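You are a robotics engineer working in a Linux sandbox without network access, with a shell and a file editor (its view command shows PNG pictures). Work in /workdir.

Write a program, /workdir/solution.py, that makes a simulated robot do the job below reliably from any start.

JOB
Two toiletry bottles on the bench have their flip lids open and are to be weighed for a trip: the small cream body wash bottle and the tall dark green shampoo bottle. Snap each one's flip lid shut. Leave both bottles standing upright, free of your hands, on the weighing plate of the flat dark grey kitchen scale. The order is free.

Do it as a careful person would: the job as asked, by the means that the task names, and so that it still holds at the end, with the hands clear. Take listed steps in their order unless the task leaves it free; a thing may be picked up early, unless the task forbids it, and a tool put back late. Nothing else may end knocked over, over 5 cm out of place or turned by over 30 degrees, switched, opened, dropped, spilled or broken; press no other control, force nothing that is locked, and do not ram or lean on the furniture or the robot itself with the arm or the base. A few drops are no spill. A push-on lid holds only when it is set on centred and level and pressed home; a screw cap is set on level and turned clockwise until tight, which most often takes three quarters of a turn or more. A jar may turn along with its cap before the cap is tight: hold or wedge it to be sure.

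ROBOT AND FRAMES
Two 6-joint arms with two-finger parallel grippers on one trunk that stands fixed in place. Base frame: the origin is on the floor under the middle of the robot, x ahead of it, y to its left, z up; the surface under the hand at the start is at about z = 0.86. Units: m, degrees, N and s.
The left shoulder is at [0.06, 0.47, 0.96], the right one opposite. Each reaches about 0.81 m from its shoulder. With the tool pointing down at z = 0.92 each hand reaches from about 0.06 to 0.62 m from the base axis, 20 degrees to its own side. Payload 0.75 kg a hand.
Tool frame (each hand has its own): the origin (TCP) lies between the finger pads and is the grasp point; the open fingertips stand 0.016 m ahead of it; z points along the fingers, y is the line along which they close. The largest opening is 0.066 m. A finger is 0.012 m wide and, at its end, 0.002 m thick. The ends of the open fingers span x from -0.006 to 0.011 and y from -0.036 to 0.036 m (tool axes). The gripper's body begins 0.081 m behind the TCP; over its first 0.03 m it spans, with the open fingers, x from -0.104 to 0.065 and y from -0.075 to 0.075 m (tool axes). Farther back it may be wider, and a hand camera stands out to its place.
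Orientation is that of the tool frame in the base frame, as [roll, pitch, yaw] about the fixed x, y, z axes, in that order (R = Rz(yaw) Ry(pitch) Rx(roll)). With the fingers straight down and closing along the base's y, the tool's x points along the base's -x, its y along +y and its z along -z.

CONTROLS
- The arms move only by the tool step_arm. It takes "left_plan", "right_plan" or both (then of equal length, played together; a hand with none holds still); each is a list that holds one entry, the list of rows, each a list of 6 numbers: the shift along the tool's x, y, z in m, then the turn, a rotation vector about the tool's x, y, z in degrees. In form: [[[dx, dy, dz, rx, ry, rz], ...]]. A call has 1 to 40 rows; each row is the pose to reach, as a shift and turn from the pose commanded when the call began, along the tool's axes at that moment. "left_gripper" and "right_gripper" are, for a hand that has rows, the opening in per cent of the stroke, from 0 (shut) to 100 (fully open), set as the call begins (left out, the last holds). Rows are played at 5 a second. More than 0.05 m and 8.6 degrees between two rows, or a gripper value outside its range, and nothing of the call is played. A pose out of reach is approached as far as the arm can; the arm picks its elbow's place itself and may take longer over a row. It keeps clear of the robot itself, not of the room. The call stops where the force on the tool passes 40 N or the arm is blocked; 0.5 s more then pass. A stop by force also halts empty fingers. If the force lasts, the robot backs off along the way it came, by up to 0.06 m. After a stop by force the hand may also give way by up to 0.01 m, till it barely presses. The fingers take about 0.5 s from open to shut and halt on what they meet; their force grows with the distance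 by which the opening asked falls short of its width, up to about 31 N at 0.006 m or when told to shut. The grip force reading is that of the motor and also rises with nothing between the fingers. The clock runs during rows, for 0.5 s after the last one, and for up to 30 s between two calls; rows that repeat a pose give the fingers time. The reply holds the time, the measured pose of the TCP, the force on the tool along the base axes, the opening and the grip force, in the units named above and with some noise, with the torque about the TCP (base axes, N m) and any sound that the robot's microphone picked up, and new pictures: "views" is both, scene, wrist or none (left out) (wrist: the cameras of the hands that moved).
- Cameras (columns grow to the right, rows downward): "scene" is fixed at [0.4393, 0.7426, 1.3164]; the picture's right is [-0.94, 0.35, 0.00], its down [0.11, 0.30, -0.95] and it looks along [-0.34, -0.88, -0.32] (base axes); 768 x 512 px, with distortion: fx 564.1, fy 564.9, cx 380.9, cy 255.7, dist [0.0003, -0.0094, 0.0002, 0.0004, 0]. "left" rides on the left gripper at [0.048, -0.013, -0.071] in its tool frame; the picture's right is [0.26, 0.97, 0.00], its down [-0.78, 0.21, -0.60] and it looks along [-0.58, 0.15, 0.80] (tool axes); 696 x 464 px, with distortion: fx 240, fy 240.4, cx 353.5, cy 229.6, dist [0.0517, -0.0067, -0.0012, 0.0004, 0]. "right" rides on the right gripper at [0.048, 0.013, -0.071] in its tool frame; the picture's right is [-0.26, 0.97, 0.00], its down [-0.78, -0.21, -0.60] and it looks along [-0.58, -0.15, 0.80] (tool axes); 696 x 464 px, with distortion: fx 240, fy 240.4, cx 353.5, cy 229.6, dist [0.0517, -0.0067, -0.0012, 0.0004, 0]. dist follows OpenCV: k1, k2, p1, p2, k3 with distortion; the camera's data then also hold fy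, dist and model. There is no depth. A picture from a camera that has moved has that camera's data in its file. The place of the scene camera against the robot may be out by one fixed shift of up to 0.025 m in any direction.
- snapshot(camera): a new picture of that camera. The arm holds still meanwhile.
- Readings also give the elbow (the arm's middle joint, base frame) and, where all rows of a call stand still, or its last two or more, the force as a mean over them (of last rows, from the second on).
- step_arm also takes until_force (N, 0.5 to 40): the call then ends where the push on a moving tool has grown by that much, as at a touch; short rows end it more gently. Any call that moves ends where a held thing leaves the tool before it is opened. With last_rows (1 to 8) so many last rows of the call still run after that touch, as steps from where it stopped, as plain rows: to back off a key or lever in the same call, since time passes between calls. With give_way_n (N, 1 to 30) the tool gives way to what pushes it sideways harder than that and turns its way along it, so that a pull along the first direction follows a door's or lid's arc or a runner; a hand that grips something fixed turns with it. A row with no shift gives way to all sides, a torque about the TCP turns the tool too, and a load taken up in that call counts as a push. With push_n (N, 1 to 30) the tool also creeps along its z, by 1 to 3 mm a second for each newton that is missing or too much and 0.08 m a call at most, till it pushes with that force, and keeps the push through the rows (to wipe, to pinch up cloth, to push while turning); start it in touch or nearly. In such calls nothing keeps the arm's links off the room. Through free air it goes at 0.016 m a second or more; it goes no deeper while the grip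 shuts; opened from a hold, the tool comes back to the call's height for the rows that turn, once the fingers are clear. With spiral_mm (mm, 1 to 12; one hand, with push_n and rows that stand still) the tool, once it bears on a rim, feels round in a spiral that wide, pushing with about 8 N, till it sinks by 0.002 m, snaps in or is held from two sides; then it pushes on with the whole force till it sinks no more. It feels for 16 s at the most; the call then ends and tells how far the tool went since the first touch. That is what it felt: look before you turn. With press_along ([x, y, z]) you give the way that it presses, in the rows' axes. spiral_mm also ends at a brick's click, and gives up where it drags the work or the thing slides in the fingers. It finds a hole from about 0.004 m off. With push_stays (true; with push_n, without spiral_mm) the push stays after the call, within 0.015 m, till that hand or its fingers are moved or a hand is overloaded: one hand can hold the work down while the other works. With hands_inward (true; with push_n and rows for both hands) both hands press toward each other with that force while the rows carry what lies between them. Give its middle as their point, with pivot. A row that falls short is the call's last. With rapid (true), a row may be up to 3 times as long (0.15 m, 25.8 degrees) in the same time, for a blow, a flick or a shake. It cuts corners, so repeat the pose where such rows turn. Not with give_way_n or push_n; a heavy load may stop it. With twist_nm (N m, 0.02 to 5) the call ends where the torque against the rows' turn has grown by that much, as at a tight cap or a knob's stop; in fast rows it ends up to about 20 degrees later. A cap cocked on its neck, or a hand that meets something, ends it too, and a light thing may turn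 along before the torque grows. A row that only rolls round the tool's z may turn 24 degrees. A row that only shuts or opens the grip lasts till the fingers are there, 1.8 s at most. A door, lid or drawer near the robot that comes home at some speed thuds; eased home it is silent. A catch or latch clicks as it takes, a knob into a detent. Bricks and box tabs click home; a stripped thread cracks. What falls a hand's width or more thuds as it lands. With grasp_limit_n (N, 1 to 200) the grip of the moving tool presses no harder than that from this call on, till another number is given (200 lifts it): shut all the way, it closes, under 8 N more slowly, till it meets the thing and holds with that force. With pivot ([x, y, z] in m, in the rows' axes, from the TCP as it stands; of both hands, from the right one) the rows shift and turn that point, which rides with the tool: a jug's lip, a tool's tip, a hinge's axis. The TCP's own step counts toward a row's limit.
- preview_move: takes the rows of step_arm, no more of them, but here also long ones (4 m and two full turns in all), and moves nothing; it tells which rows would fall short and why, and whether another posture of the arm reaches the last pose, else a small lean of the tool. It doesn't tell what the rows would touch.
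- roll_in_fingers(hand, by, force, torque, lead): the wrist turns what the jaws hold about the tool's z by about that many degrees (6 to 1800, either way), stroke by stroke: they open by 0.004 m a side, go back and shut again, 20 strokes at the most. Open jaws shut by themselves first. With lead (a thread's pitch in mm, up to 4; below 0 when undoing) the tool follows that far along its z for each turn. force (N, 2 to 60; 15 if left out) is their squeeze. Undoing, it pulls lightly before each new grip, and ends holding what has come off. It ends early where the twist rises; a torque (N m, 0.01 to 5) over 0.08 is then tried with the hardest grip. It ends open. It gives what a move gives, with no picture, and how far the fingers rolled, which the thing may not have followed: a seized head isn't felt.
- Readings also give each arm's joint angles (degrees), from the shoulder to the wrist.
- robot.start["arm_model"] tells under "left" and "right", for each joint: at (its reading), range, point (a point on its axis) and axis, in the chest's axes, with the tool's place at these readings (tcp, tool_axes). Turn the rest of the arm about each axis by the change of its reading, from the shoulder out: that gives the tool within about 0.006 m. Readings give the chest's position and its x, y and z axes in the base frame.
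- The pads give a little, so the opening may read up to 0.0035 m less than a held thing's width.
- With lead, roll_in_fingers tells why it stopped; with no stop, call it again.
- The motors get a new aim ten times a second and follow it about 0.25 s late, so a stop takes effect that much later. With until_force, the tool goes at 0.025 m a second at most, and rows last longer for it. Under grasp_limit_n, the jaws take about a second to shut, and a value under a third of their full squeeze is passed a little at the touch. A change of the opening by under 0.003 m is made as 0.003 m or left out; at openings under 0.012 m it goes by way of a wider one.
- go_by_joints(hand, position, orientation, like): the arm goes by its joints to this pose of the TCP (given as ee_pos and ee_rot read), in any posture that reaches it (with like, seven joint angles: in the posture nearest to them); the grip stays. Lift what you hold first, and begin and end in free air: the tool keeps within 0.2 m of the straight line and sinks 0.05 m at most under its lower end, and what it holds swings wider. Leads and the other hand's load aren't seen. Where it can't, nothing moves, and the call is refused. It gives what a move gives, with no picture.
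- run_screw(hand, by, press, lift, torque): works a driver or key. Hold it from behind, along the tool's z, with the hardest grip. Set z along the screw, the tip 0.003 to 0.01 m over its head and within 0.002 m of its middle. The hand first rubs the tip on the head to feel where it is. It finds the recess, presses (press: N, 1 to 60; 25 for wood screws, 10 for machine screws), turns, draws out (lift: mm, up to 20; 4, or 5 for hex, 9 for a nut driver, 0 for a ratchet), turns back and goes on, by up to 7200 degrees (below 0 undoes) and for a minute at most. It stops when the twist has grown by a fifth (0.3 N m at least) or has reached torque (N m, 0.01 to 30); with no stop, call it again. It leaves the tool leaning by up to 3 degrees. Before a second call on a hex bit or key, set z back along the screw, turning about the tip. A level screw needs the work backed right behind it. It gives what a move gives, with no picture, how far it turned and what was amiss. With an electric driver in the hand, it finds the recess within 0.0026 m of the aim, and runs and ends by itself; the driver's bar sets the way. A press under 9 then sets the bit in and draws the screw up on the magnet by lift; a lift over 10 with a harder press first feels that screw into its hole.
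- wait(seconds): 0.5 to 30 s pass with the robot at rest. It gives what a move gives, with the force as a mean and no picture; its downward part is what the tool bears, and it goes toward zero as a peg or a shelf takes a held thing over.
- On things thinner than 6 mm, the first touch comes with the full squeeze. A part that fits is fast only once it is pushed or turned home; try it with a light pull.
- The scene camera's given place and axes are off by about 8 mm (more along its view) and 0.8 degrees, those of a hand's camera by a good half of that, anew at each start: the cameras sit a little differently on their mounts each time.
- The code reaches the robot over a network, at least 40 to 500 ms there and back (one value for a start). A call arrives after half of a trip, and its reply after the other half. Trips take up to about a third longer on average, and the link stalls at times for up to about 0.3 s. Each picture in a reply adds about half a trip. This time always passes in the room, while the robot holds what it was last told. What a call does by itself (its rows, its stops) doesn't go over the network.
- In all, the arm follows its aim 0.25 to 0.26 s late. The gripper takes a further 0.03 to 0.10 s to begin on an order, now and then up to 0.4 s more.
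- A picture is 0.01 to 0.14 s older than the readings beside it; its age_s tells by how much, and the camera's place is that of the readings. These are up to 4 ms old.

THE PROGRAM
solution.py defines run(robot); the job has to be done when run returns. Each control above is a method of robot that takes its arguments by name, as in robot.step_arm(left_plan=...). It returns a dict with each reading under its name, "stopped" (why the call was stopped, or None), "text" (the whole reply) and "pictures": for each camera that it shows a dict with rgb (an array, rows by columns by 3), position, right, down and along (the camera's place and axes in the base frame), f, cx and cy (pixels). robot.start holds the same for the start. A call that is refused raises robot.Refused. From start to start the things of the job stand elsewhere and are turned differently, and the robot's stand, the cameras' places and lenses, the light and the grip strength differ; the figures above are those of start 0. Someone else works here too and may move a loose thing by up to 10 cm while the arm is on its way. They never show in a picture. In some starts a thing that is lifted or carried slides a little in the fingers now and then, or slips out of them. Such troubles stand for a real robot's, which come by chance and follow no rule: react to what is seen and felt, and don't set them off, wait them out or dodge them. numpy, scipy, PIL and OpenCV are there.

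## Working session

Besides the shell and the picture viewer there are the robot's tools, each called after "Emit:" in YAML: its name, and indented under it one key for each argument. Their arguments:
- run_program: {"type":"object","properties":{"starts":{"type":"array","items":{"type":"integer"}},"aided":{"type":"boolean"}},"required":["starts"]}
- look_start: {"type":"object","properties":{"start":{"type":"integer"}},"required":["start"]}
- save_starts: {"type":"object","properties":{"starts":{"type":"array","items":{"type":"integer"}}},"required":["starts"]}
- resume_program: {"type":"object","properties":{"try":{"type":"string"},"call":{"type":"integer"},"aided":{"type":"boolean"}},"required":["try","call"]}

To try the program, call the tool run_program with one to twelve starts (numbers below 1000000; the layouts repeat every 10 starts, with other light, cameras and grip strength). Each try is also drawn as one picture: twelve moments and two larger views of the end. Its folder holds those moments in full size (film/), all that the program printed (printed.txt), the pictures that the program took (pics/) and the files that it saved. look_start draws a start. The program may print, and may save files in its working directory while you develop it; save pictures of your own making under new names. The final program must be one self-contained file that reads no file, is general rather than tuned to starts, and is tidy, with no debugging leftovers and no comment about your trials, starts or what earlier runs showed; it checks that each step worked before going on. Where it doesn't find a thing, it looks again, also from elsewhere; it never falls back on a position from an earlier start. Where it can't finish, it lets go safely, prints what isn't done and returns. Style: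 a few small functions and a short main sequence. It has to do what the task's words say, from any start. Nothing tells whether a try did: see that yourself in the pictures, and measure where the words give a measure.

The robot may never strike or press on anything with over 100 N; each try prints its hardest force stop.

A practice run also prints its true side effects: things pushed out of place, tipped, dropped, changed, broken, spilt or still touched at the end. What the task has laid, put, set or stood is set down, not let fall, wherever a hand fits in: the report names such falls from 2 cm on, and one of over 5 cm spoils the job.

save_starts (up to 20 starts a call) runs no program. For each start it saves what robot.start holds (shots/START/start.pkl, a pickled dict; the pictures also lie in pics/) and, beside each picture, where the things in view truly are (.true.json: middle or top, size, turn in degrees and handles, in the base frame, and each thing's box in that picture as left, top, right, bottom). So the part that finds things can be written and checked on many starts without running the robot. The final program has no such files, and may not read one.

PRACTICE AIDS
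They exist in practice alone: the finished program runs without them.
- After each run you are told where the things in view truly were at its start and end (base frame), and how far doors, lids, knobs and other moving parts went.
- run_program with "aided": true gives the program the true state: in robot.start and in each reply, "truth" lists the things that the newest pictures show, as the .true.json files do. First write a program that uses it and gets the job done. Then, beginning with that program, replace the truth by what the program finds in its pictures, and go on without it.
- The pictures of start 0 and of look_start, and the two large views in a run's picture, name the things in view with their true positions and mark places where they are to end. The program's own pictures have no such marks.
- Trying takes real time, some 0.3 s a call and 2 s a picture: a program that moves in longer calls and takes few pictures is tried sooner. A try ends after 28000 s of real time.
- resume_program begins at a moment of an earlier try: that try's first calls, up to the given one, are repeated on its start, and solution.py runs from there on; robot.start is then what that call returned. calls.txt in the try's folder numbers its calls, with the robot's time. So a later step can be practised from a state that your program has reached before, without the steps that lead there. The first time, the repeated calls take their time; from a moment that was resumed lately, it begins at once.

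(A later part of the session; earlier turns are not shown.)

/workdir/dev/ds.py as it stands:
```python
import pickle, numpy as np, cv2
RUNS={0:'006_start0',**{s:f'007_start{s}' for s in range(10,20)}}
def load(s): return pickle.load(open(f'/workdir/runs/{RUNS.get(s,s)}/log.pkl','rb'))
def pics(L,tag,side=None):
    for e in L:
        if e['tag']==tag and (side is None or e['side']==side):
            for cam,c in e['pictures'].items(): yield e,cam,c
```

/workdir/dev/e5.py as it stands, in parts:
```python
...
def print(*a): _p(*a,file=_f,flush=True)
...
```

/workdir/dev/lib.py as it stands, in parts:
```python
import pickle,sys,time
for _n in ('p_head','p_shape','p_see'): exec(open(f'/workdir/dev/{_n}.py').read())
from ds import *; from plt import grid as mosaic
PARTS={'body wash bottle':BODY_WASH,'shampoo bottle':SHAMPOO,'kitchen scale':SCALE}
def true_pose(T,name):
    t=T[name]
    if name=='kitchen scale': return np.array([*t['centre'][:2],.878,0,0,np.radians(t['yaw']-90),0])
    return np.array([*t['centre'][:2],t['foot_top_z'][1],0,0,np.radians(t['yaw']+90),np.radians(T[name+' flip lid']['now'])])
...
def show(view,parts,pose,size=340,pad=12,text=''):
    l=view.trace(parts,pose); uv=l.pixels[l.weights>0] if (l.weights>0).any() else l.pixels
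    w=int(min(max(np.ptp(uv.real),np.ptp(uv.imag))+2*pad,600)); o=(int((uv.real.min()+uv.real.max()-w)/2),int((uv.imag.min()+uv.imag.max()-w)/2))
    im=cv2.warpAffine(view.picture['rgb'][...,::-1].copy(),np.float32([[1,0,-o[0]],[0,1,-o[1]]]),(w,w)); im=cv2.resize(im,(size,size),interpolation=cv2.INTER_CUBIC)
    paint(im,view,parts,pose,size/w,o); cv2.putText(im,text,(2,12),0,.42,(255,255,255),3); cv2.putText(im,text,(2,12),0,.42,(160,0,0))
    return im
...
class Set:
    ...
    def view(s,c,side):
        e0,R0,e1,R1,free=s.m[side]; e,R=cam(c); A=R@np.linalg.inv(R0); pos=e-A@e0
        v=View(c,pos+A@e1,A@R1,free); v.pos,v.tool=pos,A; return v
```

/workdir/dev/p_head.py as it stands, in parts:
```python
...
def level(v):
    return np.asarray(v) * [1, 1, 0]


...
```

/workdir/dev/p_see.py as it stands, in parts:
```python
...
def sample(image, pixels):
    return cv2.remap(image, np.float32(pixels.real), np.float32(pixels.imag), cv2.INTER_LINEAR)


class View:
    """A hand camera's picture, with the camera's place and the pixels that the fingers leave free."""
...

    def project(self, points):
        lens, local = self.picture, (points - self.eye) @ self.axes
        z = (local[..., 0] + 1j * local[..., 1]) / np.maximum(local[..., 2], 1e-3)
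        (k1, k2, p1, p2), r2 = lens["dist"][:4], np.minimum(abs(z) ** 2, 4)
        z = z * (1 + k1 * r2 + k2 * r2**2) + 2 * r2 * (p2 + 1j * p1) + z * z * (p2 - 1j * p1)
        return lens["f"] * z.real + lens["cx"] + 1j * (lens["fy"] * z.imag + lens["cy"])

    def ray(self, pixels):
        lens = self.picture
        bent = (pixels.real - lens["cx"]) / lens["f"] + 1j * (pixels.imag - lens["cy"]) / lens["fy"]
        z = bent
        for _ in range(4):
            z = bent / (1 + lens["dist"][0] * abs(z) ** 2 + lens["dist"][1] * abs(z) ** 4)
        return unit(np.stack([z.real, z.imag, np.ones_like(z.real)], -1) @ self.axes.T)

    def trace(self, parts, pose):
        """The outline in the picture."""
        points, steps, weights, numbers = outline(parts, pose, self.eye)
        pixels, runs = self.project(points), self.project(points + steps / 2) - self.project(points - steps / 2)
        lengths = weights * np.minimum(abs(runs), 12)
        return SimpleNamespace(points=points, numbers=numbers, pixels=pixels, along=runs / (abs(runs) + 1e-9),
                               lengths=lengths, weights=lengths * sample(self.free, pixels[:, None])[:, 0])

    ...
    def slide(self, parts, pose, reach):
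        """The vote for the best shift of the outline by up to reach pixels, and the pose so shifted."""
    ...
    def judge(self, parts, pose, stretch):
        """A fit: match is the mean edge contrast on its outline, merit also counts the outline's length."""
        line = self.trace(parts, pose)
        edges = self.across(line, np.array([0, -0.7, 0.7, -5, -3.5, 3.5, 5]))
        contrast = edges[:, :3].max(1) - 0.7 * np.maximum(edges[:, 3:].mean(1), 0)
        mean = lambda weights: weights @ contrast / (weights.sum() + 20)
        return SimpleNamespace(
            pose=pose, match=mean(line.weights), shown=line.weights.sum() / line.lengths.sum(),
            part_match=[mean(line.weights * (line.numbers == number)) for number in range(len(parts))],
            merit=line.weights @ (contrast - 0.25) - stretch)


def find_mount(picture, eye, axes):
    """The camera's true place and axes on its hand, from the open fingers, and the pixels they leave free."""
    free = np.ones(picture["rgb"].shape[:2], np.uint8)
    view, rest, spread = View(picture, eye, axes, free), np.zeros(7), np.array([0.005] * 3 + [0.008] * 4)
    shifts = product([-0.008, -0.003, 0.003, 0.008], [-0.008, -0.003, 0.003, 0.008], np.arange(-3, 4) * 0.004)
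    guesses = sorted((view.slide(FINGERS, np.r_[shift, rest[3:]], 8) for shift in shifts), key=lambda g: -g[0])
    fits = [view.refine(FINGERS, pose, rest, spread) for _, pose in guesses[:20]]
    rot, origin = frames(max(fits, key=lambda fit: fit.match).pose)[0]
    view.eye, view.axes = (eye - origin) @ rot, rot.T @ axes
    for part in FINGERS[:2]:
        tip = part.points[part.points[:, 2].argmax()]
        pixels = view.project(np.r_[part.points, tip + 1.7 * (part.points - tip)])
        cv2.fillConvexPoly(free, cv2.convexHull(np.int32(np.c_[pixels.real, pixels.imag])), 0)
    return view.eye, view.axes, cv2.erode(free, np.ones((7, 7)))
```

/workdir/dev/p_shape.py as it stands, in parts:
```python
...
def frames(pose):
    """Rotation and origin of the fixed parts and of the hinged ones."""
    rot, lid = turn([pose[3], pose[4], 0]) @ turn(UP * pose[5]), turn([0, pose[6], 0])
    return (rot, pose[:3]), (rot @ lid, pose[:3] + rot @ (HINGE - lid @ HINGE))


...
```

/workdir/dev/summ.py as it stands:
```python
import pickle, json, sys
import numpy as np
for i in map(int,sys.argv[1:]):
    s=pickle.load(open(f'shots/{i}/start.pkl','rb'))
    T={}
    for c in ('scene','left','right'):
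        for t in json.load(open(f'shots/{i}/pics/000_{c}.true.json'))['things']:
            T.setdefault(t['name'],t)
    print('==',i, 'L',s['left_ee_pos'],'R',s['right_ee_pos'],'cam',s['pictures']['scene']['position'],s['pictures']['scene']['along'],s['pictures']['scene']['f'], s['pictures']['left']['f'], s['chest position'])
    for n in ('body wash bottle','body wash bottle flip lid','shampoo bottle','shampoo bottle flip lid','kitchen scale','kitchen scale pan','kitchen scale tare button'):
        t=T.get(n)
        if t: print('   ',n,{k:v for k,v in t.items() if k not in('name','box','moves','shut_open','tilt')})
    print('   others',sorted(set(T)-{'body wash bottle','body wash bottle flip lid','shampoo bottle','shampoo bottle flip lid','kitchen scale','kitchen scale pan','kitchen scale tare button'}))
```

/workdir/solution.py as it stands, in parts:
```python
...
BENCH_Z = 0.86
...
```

```bash
cd /workdir/dev; python - <<'E'
t=open('p_see.py').read()
t=t.replace('''    def project(self, points):''','''    def halved(self):
        """The same view at half the size, where outlines are drawn in from farther off."""
        small = dict(self.picture, rgb=cv2.pyrDown(self.picture["rgb"]))
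        small.update({key: small[key] / 2 for key in ("f", "fy", "cx", "cy")})
        return View(small, self.eye, self.axes, self.free[::2, ::2].copy())

    def project(self, points):''')
a=t.index('        mean = lambda weights'); b=t.index('def find_mount')
t=t[:a]+'''        on_parts = line.weights * (line.numbers == np.arange(len(parts))[:, None])
        each = np.maximum(on_parts @ contrast / (on_parts.sum(1) + 20), 0)
        return SimpleNamespace(pose=pose, each=each, match=np.sqrt(each[0] * each[1]),
                               shown=line.weights.sum() / line.lengths.sum(),
                               merit=line.weights @ (contrast - 0.25) - stretch)


'''+t[b:].replace('key=lambda fit: fit.match','key=lambda fit: fit.each.sum()')
t=t.replace('''"""A fit: match is the mean edge contrast on its outline, merit also counts the outline's length."""''','''"""A fit: the edge contrast on each part, on the two main ones (match) and summed (merit)."""''')
open('p_see.py','w').write(t)
E
cat > p_thing.py <<'E'
class Thing:
    """Something to be found: its shape, a colour test for probe points on it, and where it was last seen."""

    def __init__(self, name, parts, height, probes, tint):
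        self.name, self.parts, self.height, self.probes, self.tint = name, parts, height, np.array(probes), tint
        self.floor, self.pose = BENCH_Z, None

    def refine(self, view, pose):
        prior = np.r_[pose[:2], self.floor + self.height, 0, 0, pose[5:]]
        return view.refine(self.parts, pose, prior, np.array([0.05, 0.05, 0.02, 0.06, 0.06, 0.3, 0.3]))

    def tinted(self, view, pose):
        rot, origin = frames(pose)[0]
        pixels = view.project(self.probes @ rot.T + origin)[:, None]
        return self.tint(*np.median(sample(view.picture["rgb"], pixels)[:, 0], 0))

    def search(self, view, centre, radius):
        """Fits from a scan of the whole picture, for the thing standing within radius of the centre."""
        fits, hinged = [], self.parts[-1].hinged
        for stage in ([view.halved(), view] if hinged else [view.halved()]):
            rows, columns = np.nonzero(stage.free[12::24, 12::24])
            rays = stage.ray(12 + 12j + 24 * (columns + 1j * rows))
            spots = stage.eye + rays * (self.floor + self.height - stage.eye[2]) / np.minimum(rays[:, 2:], -1e-3)
            spots = spots[np.linalg.norm(level(spots - centre), axis=1) < radius]
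            yaws = np.radians(np.arange(0, 360, 30 if hinged else 10))
            guesses = [stage.slide(self.parts, np.r_[spot, 0, 0, yaw, OPEN], 14) for spot, yaw in product(spots, yaws)]
            guesses = [pose for _, pose in sorted(guesses, key=lambda g: -g[0])[:200] if self.tinted(stage, pose)]
            fits += [self.refine(view, self.refine(stage, pose).pose) for pose in guesses[:20]]
        return [fit for fit in fits if self.tinted(view, fit.pose)]

    def track(self, view):
        """Fits close to where the thing was last seen."""
        poses = [np.r_[view.eye + (self.pose[:3] - view.eye) * far, 0, 0, self.pose[5:]] for far in (0.92, 1, 1.08)]
        return [self.refine(view, self.refine(stage, stage.slide(self.parts, pose, 24)[1]).pose)
                for stage, pose in product((view.halved(), view), poses)]

    def read_lid(self, view, fit):
        """The best fit at the same place, over all yaws and lid angles."""
        yaws, lids = fit.pose[5] + np.radians(np.arange(0, 360, 15)), np.radians([0, 20, 45, 70, 90, 110, 140])
        guesses = [view.slide(self.parts, np.r_[fit.pose[:5], yaw, lid], 2)[1] for yaw, lid in product(yaws, lids)]
        guesses.sort(key=lambda pose: -view.judge(self.parts, pose, 0).merit)
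        return [fit] + [self.refine(view, pose) for pose in guesses[:16]]


OPEN = np.radians(110)


def things():
    return (Thing("body wash", BODY_WASH, 0.127, list(product((-0.007, 0.007), (-0.007, 0.007), [0])),
                  lambda r, g, b: r > 100 and b > 0.68 * r and g < r + 15),
            Thing("shampoo", SHAMPOO, 0.197, [(0, 0, z) for z in np.linspace(-0.1, -0.04, 5)],
                  lambda r, g, b: r < 80),
            Thing("scale", SCALE, 0.018, list(product((-0.07, 0, 0.05), (-0.05, 0, 0.05), [0])),
                  lambda r, g, b: r < b + 30))
E
sed -i "s/('p_head','p_shape','p_see')/('p_head','p_shape','p_see','p_thing')/" lib.py
cat > t11.py <<'E'
from lib import *
TH=dict(zip(PARTS,things()))
for s in list(RUNS)[int(sys.argv[1])::2]:
  S=Set(s)
  for side,names in (('left',('body wash bottle','kitchen scale')),('right',('shampoo bottle','kitchen scale'))):
    for j,(e,_,c) in enumerate(pics(S.L,'lookout',side)):
      v=S.view(c,side)
      for name in names:
        t=time.time(); F=TH[name].search(v,np.array([.42,v.eye[1],0]),.42); p0=true_pose(next(e['truth'] for e in S.L if name in e['truth']),name); l=v.trace(PARTS[name],p0)
        good=[f for f in F if np.linalg.norm((f.pose-p0)[:2])<.06]; bad=[f for f in F if np.linalg.norm((f.pose-p0)[:2])>=.06]
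        g=max(good,key=lambda f:f.match,default=None); b=max(bad,key=lambda f:f.match,default=None)
        print(s,side[0],j,name[:4],f'vis {l.weights.sum()/l.lengths.sum():.2f}',g and f'good {g.match:.2f} dyaw {np.degrees(np.angle(np.exp(1j*(g.pose-p0)[5]))):.0f}',b and f'| bad {b.match:.2f}',f'{time.time()-t:.1f}s',flush=True)
E
export OMP_NUM_THREADS=1 OPENBLAS_NUM_THREADS=1; python t11.py 0 > a.txt & python t11.py 1 > b.txt; wait; cat a.txt b.txt | sort -k4,4 -k1,1n | cut -c1-70 | paste - - | column -t -s$'\t'
```

```text
bash: column: command not found
```

```bash
cd /workdir/dev; cat a.txt b.txt | sort -k4,4 -k1,1n | sed 's/ vis//; s/ dyaw//; s/good //' | paste - - 
```

```text
0 l 0 body 1.00 0.59 0 | bad 0.37 3.0s	0 l 1 body 0.00 0.12 -114 | bad 0.46 2.6s
10 l 0 body 1.00 0.60 -4 | bad 0.21 2.9s	10 l 1 body 0.00 None | bad 0.43 2.5s
11 l 0 body 1.00 0.54 179 | bad 0.31 3.1s	11 l 1 body 0.48 None | bad 0.39 2.6s
12 l 0 body 1.00 0.51 -172 | bad 0.27 3.0s	12 l 1 body 0.80 0.63 -0 | bad 0.35 2.5s
13 l 0 body 1.00 0.63 -1 | bad 0.24 3.0s	13 l 1 body 0.92 0.68 -1 | bad 0.25 2.6s
14 l 0 body 1.00 0.55 177 | bad 0.25 3.0s	14 l 1 body 0.07 0.49 -1 | bad 0.32 2.7s
15 l 0 body 1.00 0.38 1 | bad 0.34 3.0s	15 l 1 body 1.00 0.45 -0 | bad 0.19 2.6s
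16 l 0 body 1.00 0.44 4 | bad 0.34 2.9s	16 l 1 body 1.00 0.45 7 | bad 0.26 2.5s
17 l 0 body 1.00 0.40 178 | bad 0.37 2.8s	17 l 1 body 1.00 0.46 -4 | bad 0.45 2.3s
18 l 0 body 0.47 0.09 8 | bad 0.15 2.8s	18 l 1 body 1.00 0.49 -179 | bad 0.02 2.4s
19 l 0 body 1.00 0.41 5 | bad 0.33 2.8s	19 l 1 body 1.00 0.42 1 | bad 0.34 2.4s
0 l 0 kitc 0.76 0.75 2 | bad 0.28 0.8s	0 l 1 kitc 0.17 None | bad 0.30 0.7s
0 r 0 kitc 0.76 0.58 1 | bad 0.25 0.8s	0 r 1 kitc 0.15 None | bad 0.46 0.7s
10 l 0 kitc 0.77 0.71 2 | bad 0.26 0.8s	10 l 1 kitc 0.17 None | bad 0.30 0.6s
10 r 0 kitc 0.78 0.58 1 | bad 0.20 0.8s	10 r 1 kitc 0.17 None | bad 0.47 0.7s
11 l 0 kitc 1.00 0.73 1 | bad 0.20 0.8s	11 l 1 kitc 0.49 None | bad 0.28 0.7s
11 r 0 kitc 0.81 0.51 -6 | bad 0.28 0.8s	11 r 1 kitc 0.33 0.50 -9 | bad 0.47 0.7s
12 l 0 kitc 1.00 0.70 -1 | bad 0.28 0.8s	12 l 1 kitc 0.38 0.77 -1 | bad 0.28 0.7s
12 r 0 kitc 1.00 0.54 -6 | bad 0.34 0.8s	12 r 1 kitc 0.37 0.59 -1 | bad 0.47 0.7s
13 l 0 kitc 1.00 0.69 -0 | bad 0.29 0.8s	13 l 1 kitc 0.41 0.71 -0 | bad 0.39 0.7s
13 r 0 kitc 0.96 None | bad 0.23 0.8s	13 r 1 kitc 0.33 None | bad 0.46 0.7s
14 l 0 kitc 0.76 0.71 0 None 0.8s	14 l 1 kitc 0.17 0.74 0 | bad 0.41 0.7s
14 r 0 kitc 0.80 0.69 -1 | bad 0.17 0.8s	14 r 1 kitc 0.18 0.23 -12 | bad 0.26 0.7s
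15 l 0 kitc 0.94 0.73 -1 | bad 0.29 0.8s	15 l 1 kitc 0.38 None | bad 0.28 0.6s
15 r 0 kitc 1.00 0.60 -7 | bad 0.45 0.8s	15 r 1 kitc 0.41 0.66 -2 | bad 0.33 0.7s
16 l 0 kitc 0.80 None | bad 0.32 0.8s	16 l 1 kitc 1.00 0.50 -0 | bad 0.28 0.6s
16 r 0 kitc 0.42 None | bad 0.36 0.7s	16 r 1 kitc 1.00 0.68 -2 | bad 0.18 0.7s
17 l 0 kitc 0.92 0.64 -3 | bad 0.22 0.7s	17 l 1 kitc 0.67 0.70 -2 | bad 0.22 0.6s
17 r 0 kitc 0.80 0.52 -11 | bad 0.26 0.7s	17 r 1 kitc 0.68 0.64 -5 | bad 0.38 0.7s
18 l 0 kitc 0.72 0.54 -7 | bad 0.39 0.7s	18 l 1 kitc 1.00 0.69 -2 | bad 0.37 0.6s
18 r 0 kitc 0.65 0.26 -90 | bad 0.29 0.7s	18 r 1 kitc 1.00 0.40 -179 | bad 0.35 0.6s
19 l 0 kitc 0.85 0.49 -3 | bad 0.15 0.8s	19 l 1 kitc 1.00 0.52 -0 | bad 0.25 0.7s
19 r 0 kitc 0.57 None | bad 0.37 0.8s	19 r 1 kitc 1.00 None | bad 0.66 0.6s
0 r 0 sham 0.94 0.57 6 | bad 0.38 3.5s	0 r 1 sham 0.49 0.59 3 | bad 0.32 3.1s
10 r 0 sham 1.00 0.46 12 | bad 0.36 3.6s	10 r 1 sham 0.59 0.55 2 | bad 0.29 3.2s
11 r 0 sham 0.82 0.46 -6 | bad 0.17 3.5s	11 r 1 sham 0.74 0.59 -3 | bad 0.32 3.1s
12 r 0 sham 1.00 0.58 1 | bad 0.29 3.9s	12 r 1 sham 0.66 0.61 0 | bad 0.00 3.4s
13 r 0 sham 0.36 None | bad 0.28 3.7s	13 r 1 sham 0.90 0.54 -3 | bad 0.17 3.3s
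14 r 0 sham 1.00 0.60 -176 | bad 0.12 3.6s	14 r 1 sham 0.78 0.63 -0 | bad 0.32 3.2s
15 r 0 sham 1.00 0.63 -3 | bad 0.04 3.5s	15 r 1 sham 0.49 0.64 -1 | bad 0.25 3.1s
16 r 0 sham 1.00 0.57 -176 | bad 0.50 3.4s	16 r 1 sham 1.00 0.59 -176 | bad 0.54 3.0s
17 r 0 sham 0.17 None | bad 0.25 3.1s	17 r 1 sham 0.91 0.51 169 | bad 0.12 3.0s
18 r 0 sham 1.00 0.51 2 | bad 0.07 3.3s	18 r 1 sham 1.00 0.53 -172 | bad 0.28 3.0s
19 r 0 sham 1.00 0.54 -2 | bad 0.36 3.5s	19 r 1 sham 1.00 0.60 -3 | bad 0.42 3.1s
```

```bash
cd /workdir/dev; python - <<'E'
t=open('p_see.py').read()
a=t.index('        on_parts = '); b=t.index('def find_mount')
t=t[:a]+'''        groups = line.numbers * 4 + np.int32(np.round(np.angle(line.along) * 4 / np.pi)) % 4
        sums, lengths = (np.bincount(groups, w, 4 * len(parts)) for w in (line.weights * contrast, line.weights))
        logs, counts = np.log(np.maximum(sums / (lengths + 1), 0.05)), lengths / (lengths + 15)
        mean = lambda some: np.exp((logs[some] @ counts[some] - 1) / (counts[some].sum() + 0.33))
        return SimpleNamespace(pose=pose, match=mean(slice(8)), whole=mean(slice(None)), lid=mean(slice(8, 12)),
                               shown=line.weights.sum() / line.lengths.sum(),
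                               merit=line.weights @ (contrast - 0.25) - stretch)


'''+t[b:].replace('fit.each.sum()','fit.whole')
open('p_see.py','w').write(t)
E
sed -i "s/f'good {g.match:.2f}/f'good {g.match:.2f} {g.whole:.2f}/; s/bad {b.match:.2f}/bad {b.match:.2f} {b.whole:.2f}/; s/,f'{time.time()-t:.1f}s'//; s/<.06/<.07/; s/>=.06/>=.07/" t11.py
export OMP_NUM_THREADS=1 OPENBLAS_NUM_THREADS=1; python t11.py 0 > a.txt & python t11.py 1 > b.txt; wait; cat a.txt b.txt | sort -k4,4 -k1,1n | sed 's/ vis//; s/ dyaw//; s/good //; s/| bad/|/; s/0\././g' | paste - - - -
```

```text
0 l 0 body 1.00 .53 .34 0 | .25 .25	0 l 1 body .00 .14 .16 -114 | .28 .18	10 l 0 body 1.00 .54 .32 -4 | .18 .13	10 l 1 body .00 None | .28 .18
11 l 0 body 1.00 .46 .24 179 | .27 .16	11 l 1 body .48 None | .26 .27	12 l 0 body 1.00 .48 .33 -172 | .23 .20	12 l 1 body .80 .58 .42 -0 | .18 .21
13 l 0 body 1.00 .58 .44 -1 | .18 .21	13 l 1 body .92 .61 .42 -1 | .17 .20	14 l 0 body 1.00 .52 .30 176 | .19 .13	14 l 1 body .07 .55 .48 -1 | .23 .16
15 l 0 body 1.00 .31 .31 2 | .22 .23	15 l 1 body 1.00 .41 .39 -0 | .19 .17	16 l 0 body 1.00 .40 .33 4 | .26 .26	16 l 1 body 1.00 .42 .37 8 | .21 .16
17 l 0 body 1.00 .38 .25 178 | .27 .19	17 l 1 body 1.00 .44 .37 -4 | .33 .26	18 l 0 body .47 .17 .17 10 | .15 .18	18 l 1 body 1.00 .48 .40 -1 | .09 .12
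19 l 0 body 1.00 .37 .28 7 | .24 .17	19 l 1 body 1.00 .40 .24 1 | .19 .20	0 l 0 kitc .76 .64 .58 2 | .22 .18	0 l 1 kitc .17 None | .25 .22
0 r 0 kitc .76 .43 .38 1 | .22 .20	0 r 1 kitc .15 None | .27 .23	10 l 0 kitc .77 .57 .53 2 | .21 .18	10 l 1 kitc .17 None | .23 .19
10 r 0 kitc .78 .45 .38 1 | .23 .19	10 r 1 kitc .17 None | .31 .28	11 l 0 kitc 1.00 .65 .59 1 | .17 .15	11 l 1 kitc .51 None | .19 .17
11 r 0 kitc .81 .42 .33 -6 | .24 .21	11 r 1 kitc .33 .40 .40 -9 | .41 .41	12 l 0 kitc 1.00 .61 .59 -1 | .21 .20	12 l 1 kitc .38 .67 .67 -1 | .19 .17
12 r 0 kitc 1.00 .46 .43 -6 | .24 .21	12 r 1 kitc .37 .51 .51 -1 | .27 .21	13 l 0 kitc 1.00 .60 .49 -0 | .21 .19	13 l 1 kitc .41 .62 .62 -0 | .23 .20
13 r 0 kitc .96 None | .26 .21	13 r 1 kitc .33 None | .26 .19	14 l 0 kitc .76 .59 .54 0 None	14 l 1 kitc .17 .66 .66 0 | .28 .20
14 r 0 kitc .80 .61 .50 -1 | .21 .20	14 r 1 kitc .18 .22 .22 -12 | .22 .18	15 l 0 kitc .94 .65 .61 -1 | .19 .16	15 l 1 kitc .38 None | .24 .22
15 r 0 kitc 1.00 .49 .46 -7 | .51 .51	15 r 1 kitc .41 .58 .58 -2 | .25 .19	16 l 0 kitc .80 None | .23 .18	16 l 1 kitc 1.00 .40 .31 -0 | .21 .21
16 r 0 kitc .42 None | .29 .24	16 r 1 kitc 1.00 .61 .54 -2 | .22 .21	17 l 0 kitc .92 .57 .52 -3 | .18 .15	17 l 1 kitc .67 .62 .59 -2 | .19 .19
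17 r 0 kitc .80 .43 .37 -11 | .31 .31	17 r 1 kitc .68 .45 .41 -5 | .24 .21	18 l 0 kitc .72 .40 .36 -7 | .23 .17	18 l 1 kitc 1.00 .59 .53 -2 | .41 .41
18 r 0 kitc .65 .22 .17 -2 | .23 .20	18 r 1 kitc 1.00 .30 .31 -0 | .28 .23	19 l 0 kitc .85 .39 .37 -3 | .41 .25	19 l 1 kitc 1.00 .53 .51 -0 | .21 .19
19 r 0 kitc .57 None | .23 .20	19 r 1 kitc 1.00 .58 .50 -5 | .31 .26	0 r 0 sham .94 .52 .45 5 | .29 .19	0 r 1 sham .49 .53 .40 3 | .27 .22
10 r 0 sham 1.00 .39 .27 12 | .29 .18	10 r 1 sham .59 .44 .38 2 | .27 .17	11 r 0 sham .82 .33 .36 -6 | .18 .19	11 r 1 sham .74 .53 .39 -3 | .24 .19
12 r 0 sham 1.00 .50 .38 1 | .15 .14	12 r 1 sham .66 .55 .39 -0 | .10 .12	13 r 0 sham .36 None | .20 .19	13 r 1 sham .90 .44 .34 -3 | .15 .19
14 r 0 sham 1.00 .53 .29 -180 | .14 .17	14 r 1 sham .78 .53 .42 -0 | .29 .21	15 r 0 sham 1.00 .57 .44 -3 | .10 .11	15 r 1 sham .49 .62 .52 -1 | .22 .22
16 r 0 sham 1.00 .51 .28 -176 | .14 .16	16 r 1 sham 1.00 .51 .45 1 None	17 r 0 sham .17 None | .19 .14	17 r 1 sham .91 .45 .45 169 | .15 .11
18 r 0 sham 1.00 .42 .21 177 | .09 .12	18 r 1 sham 1.00 .42 .23 -172 | .19 .15	19 r 0 sham 1.00 .42 .39 -3 | .23 .25	19 r 1 sham 1.00 .52 .46 -3 | .29 .31
```

```bash
cd /workdir/dev; python - <<'E'
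t=open('p_see.py').read()
t=t.replace("match=mean(slice(8)), whole=mean(slice(None)), lid=mean(slice(8, 12)),","match=np.sqrt(mean(slice(4)) * mean(slice(4, 8))), whole=mean(slice(None)), lid=mean(slice(8, 12)),")
open('p_see.py','w').write(t)
E
cat > t14.py <<'E'
from lib import *
TH=dict(zip(PARTS,things())); rng=np.random.default_rng(1); wrap=lambda a,p=360:(np.degrees(a)+p/2)%p-p/2; out=[]
for s in list(RUNS)[int(sys.argv[1])::2]:
  S=Set(s)
  for side,name in (('left','body wash bottle'),('right','shampoo bottle')):
    for tag in ('mid','pre','pre2','in','out','pregrasp','placed','check'):
      for j,(e,_,c) in enumerate(pics(S.L,tag,side)):
        v=S.view(c,side); th=TH[name]; p0=true_pose(e['truth'],name); th.floor=p0[2]-th.height; th.pose=p0+np.r_[rng.normal(0,.005,3),0,0,rng.normal(0,.15),0]
        if tag=='mid': th.pose[5]=rng.uniform(0,6.3); th.pose[:2]+=rng.normal(0,.01,2)
        if tag=='out': th.pose[6]=1.92
        t=time.time(); f=max(th.track(v),key=lambda f:f.match); F=th.read_lid(v,f); g=max(F,key=lambda f:f.merit)
        ok=lambda f: abs(wrap((f.pose-p0)[5],360 if p0[6]>.2 else 180))<22 and abs(wrap((f.pose-p0)[6]))<15
        a=max([f.merit for f in F if ok(f)],default=-99); b=max([f.merit for f in F if not ok(f)],default=-99)
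        out.append((s,side,tag,j,f.match,g.match,g.lid,a,b,ok(g),np.degrees(p0[6]),wrap((g.pose-p0)[5]),wrap((g.pose-p0)[6]),np.linalg.norm((g.pose-p0)[:3]),g.pose,time.time()-t))
pickle.dump(out,open(f'o{sys.argv[1]}.pkl','wb'))
E
cat > t14b.py <<'E'
from lib import *
O=sum((pickle.load(open(f'o{i}.pkl','rb')) for i in (0,1)),[]); P=lambda x:np.percentile(x,[0,10,50]).round(2)
for side in ('left','right'):
  for tag in ('mid','pre','pre2','in','out','pregrasp','placed','check'):
    o=[x for x in O if x[1]==side and x[2]==tag]; print(side,tag,len(o),'ok',sum(x[9] for x in o),'track',P([x[4] for x in o]),'final',P([x[5] for x in o]),'lid',P([x[6] for x in o]),'margin',P([x[7]-x[8] for x in o]).round(),'dlid',np.abs([x[12] for x in o]).max().round(1))
print(np.mean([x[-1] for x in O])); ims=[]
for x in O:
  if not x[9] or x[5]<.33 or x[7]-x[8]<4:
    print(x[:4],np.round(x[4:14],2)); S=Set(x[0]); e,_,c=list(pics(S.L,x[2],x[1]))[x[3]]; ims.append(show(S.view(c,x[1]),BODY_WASH if x[1]=='left' else SHAMPOO,x[14],275,text=f'{x[:4]} {x[9]}'))
cv2.imwrite('w.png',mosaic(ims[:15],5))
E
export OMP_NUM_THREADS=1 OPENBLAS_NUM_THREADS=1; python t14.py 0 & python t14.py 1; wait; python t14b.py; cat ../shots/*/pics/*scene.true.json | grep -o '"foot_top_z": \[[^]]*\]' | sort | uniq -c | head; python summ.py 0 1 2 3 4 5 6 7 8 9 | cut -c1-200
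```

```text
left mid 22 ok 16 track [0.23 0.26 0.4 ] final [0.3  0.38 0.49] lid [0.12 0.3  0.38] margin [-230.  -15.   41.] dlid 144.1
left pre 11 ok 11 track [0.38 0.39 0.46] final [0.37 0.39 0.47] lid [0.23 0.27 0.4 ] margin [ 16.  63. 132.] dlid 1.5
left pre2 11 ok 11 track [0.37 0.38 0.47] final [0.37 0.38 0.46] lid [0.24 0.29 0.46] margin [ 95. 108. 144.] dlid 1.3
left in 11 ok 11 track [0.39 0.4  0.46] final [0.39 0.39 0.46] lid [0.38 0.47 0.5 ] margin [167. 177. 200.] dlid 0.5
left out 11 ok 7 track [0.27 0.3  0.39] final [0.24 0.31 0.39] lid [0.07 0.09 0.45] margin [-45. -40.  88.] dlid 146.3
left pregrasp 11 ok 11 track [0.39 0.42 0.44] final [0.39 0.42 0.44] lid [0.3  0.39 0.52] margin [ 18.  22. 109.] dlid 1.6
left placed 11 ok 11 track [0.05 0.41 0.47] final [0.05 0.41 0.47] lid [0.05 0.44 0.5 ] margin [  0.  11. 111.] dlid 1.0
left check 11 ok 11 track [0.05 0.26 0.42] final [0.05 0.26 0.42] lid [0.05 0.38 0.42] margin [ 0. 22. 47.] dlid 9.3
right mid 22 ok 19 track [0.24 0.25 0.35] final [0.27 0.33 0.41] lid [0.16 0.26 0.38] margin [-289.  -63.   34.] dlid 124.8
right pre 11 ok 11 track [0.38 0.44 0.47] final [0.38 0.44 0.47] lid [0.3  0.35 0.43] margin [ 85. 100. 127.] dlid 0.9
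right pre2 11 ok 11 track [0.36 0.4  0.49] final [0.36 0.4  0.48] lid [0.31 0.43 0.5 ] margin [124. 124. 159.] dlid 1.2
right in 11 ok 11 track [0.39 0.47 0.5 ] final [0.39 0.47 0.5 ] lid [0.33 0.42 0.47] margin [148. 159. 209.] dlid 0.8
right out 11 ok 9 track [0.27 0.31 0.4 ] final [0.27 0.3  0.46] lid [0.09 0.1  0.46] margin [-22. -19. 169.] dlid 145.7
right pregrasp 11 ok 11 track [0.46 0.48 0.49] final [0.48 0.48 0.49] lid [0.42 0.45 0.52] margin [ 21.  24. 138.] dlid 2.1
right placed 11 ok 11 track [0.45 0.49 0.51] final [0.45 0.47 0.51] lid [0.45 0.49 0.52] margin [ 16.  28. 125.] dlid 1.2
right check 11 ok 10 track [0.25 0.26 0.38] final [0.26 0.26 0.38] lid [0.2  0.26 0.36] margin [-0.  8. 50.] dlid 18.1
0.4231036335530907
(0, 'left', 'mid', 1) [ 2.6000e-01  5.2000e-01  1.2000e-01  1.2827e+02  1.4342e+02  0.0000e+00
  1.1000e+02 -1.7609e+02 -2.5040e+01  0.0000e+00]
(0, 'left', 'placed', 0) [  0.05   0.05   0.05   0.     0.     1.    -0.   -14.16   0.     0.03]
(0, 'left', 'check', 0) [ 0.05  0.05  0.05  0.    0.    1.   -0.   -5.87  0.    0.04]
(11, 'left', 'mid', 0) [2.7000e-01 3.6000e-01 5.5000e-01 1.5890e+02 1.5971e+02 0.0000e+00
 1.1000e+02 1.3500e+00 3.0750e+01 1.0000e-02]
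(11, 'left', 'out', 0) [ 4.4000e-01  2.4000e-01  3.4000e-01  1.7376e+02  1.7325e+02  1.0000e+00
 -0.0000e+00 -1.7625e+02 -3.8100e+00  1.0000e-02]
(11, 'left', 'check', 0) [ 2.6000e-01  2.6000e-01  4.7000e-01  1.4280e+02  1.2059e+02  1.0000e+00
 -0.0000e+00  1.6400e+00 -7.3600e+00  1.0000e-02]
(13, 'left', 'mid', 0) [ 4.8000e-01  4.3000e-01  5.4000e-01  1.6653e+02  2.0581e+02  0.0000e+00
  1.1000e+02  1.7699e+02 -1.4410e+02  1.0000e-02]
(13, 'left', 'out', 0) [ 4.0000e-01  4.0000e-01  9.0000e-02  1.8112e+02  1.8907e+02  0.0000e+00
  0.0000e+00 -1.7814e+02  4.6310e+01  1.0000e-02]
(13, 'right', 'mid', 0) [ 3.6000e-01  3.8000e-01  3.5000e-01  1.1104e+02  1.8179e+02  0.0000e+00
  1.1000e+02 -3.7400e+00 -1.2174e+02  2.0000e-02]
(15, 'left', 'check', 0) [ 3.2000e-01  3.2000e-01  4.5000e-01  1.7730e+02  1.4543e+02  1.0000e+00
 -0.0000e+00 -1.0400e+00  1.4000e-01  1.0000e-02]
(17, 'right', 'out', 0) [ 2.7000e-01  2.7000e-01  9.0000e-02  1.2698e+02  1.4921e+02  0.0000e+00
  0.0000e+00 -1.7304e+02  1.4570e+02  1.0000e-02]
(19, 'left', 'out', 0) [4.0000e-01 3.8000e-01 1.6000e-01 2.0703e+02 2.5176e+02 0.0000e+00
 0.0000e+00 2.9200e+00 1.4395e+02 1.0000e-02]
(19, 'right', 'mid', 1) [ 3.2000e-01  4.1000e-01  2.6000e-01 -9.9000e+01  1.9024e+02  0.0000e+00
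  1.1000e+02 -4.9800e+00 -1.2483e+02  2.0000e-02]
(10, 'left', 'out', 0) [3.0000e-01 3.1000e-01 7.0000e-02 5.8690e+01 9.9100e+01 0.0000e+00
 0.0000e+00 2.7000e+00 1.4627e+02 1.0000e-02]
(10, 'right', 'mid', 1) [2.4000e-01 2.7000e-01 1.6000e-01 1.0271e+02 9.7780e+01 1.0000e+00
 1.1000e+02 1.5990e+01 1.9000e+00 1.0000e-02]
(10, 'right', 'check', 0) [ 2.6000e-01  2.6000e-01  3.1000e-01  1.1092e+02  9.1310e+01  1.0000e+00
 -0.0000e+00  4.2100e+00  1.0000e+00  2.0000e-02]
(12, 'left', 'mid', 0) [ 3.7000e-01  4.9000e-01  3.1000e-01  2.0149e+02  2.0608e+02  0.0000e+00
  1.1000e+02 -6.4600e+00  4.0050e+01  1.0000e-02]
(12, 'left', 'mid', 1) [ 2.9000e-01  5.1000e-01  3.4000e-01  2.2281e+02  2.3668e+02  0.0000e+00
  1.1000e+02 -8.9000e-01  3.8410e+01  1.0000e-02]
(12, 'left', 'out', 0) [3.9000e-01 3.9000e-01 1.4000e-01 1.9953e+02 2.3677e+02 0.0000e+00
 0.0000e+00 4.2300e+00 5.2680e+01 1.0000e-02]
(12, 'right', 'mid', 0) [ 2.4000e-01  3.4000e-01  4.4000e-01 -9.9000e+01  1.8619e+02  0.0000e+00
  1.1000e+02  1.7937e+02 -1.2477e+02  1.0000e-02]
(12, 'right', 'mid', 1) [ 2.7000e-01  2.9000e-01  1.7000e-01  1.1609e+02  1.0724e+02  1.0000e+00
  1.1000e+02 -1.4710e+01 -3.5400e+00  1.0000e-02]
(12, 'right', 'check', 0) [ 2.5000e-01  2.9000e-01  2.0000e-01  1.0315e+02  1.0351e+02  0.0000e+00
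 -0.0000e+00 -1.7701e+02  1.8100e+01  1.0000e-02]
(14, 'right', 'check', 0) [ 2.6000e-01  2.6000e-01  3.8000e-01  1.4143e+02  8.0140e+01  1.0000e+00
  0.0000e+00 -2.0000e-01 -5.5800e+00  1.0000e-02]
(16, 'left', 'mid', 0) [ 2.9000e-01  3.0000e-01  4.8000e-01 -9.9000e+01  1.3123e+02  0.0000e+00
  1.1000e+02 -1.7681e+02 -1.1969e+02  1.0000e-02]
(18, 'right', 'mid', 1) [  0.31   0.32   0.42 243.96 164.75   1.   110.     1.06  -1.73   0.  ]
(18, 'right', 'out', 0) [ 3.1000e-01  3.0000e-01  1.0000e-01  1.0331e+02  1.2249e+02  0.0000e+00
  0.0000e+00 -4.0900e+00  1.4231e+02  0.0000e+00]
     16 "foot_top_z": [0.86, 0.878]
      9 "foot_top_z": [0.86, 0.885]
     20 "foot_top_z": [0.86, 0.987]
     20 "foot_top_z": [0.86, 1.057]
     48 "foot_top_z": [0.864, 0.874]
      3 "foot_top_z": [0.864, 0.914]Traceback (most recent call last):
  File "/workdir/dev/summ.py", line 4, in <module>
    s=pickle.load(open(f'shots/{i}/start.pkl','rb'))
                  ~~~~^^^^^^^^^^^^^^^^^^^^^^^^^^^^^
FileNotFoundError: [Errno 2] No such file or directory: 'shots/0/start.pkl'
```

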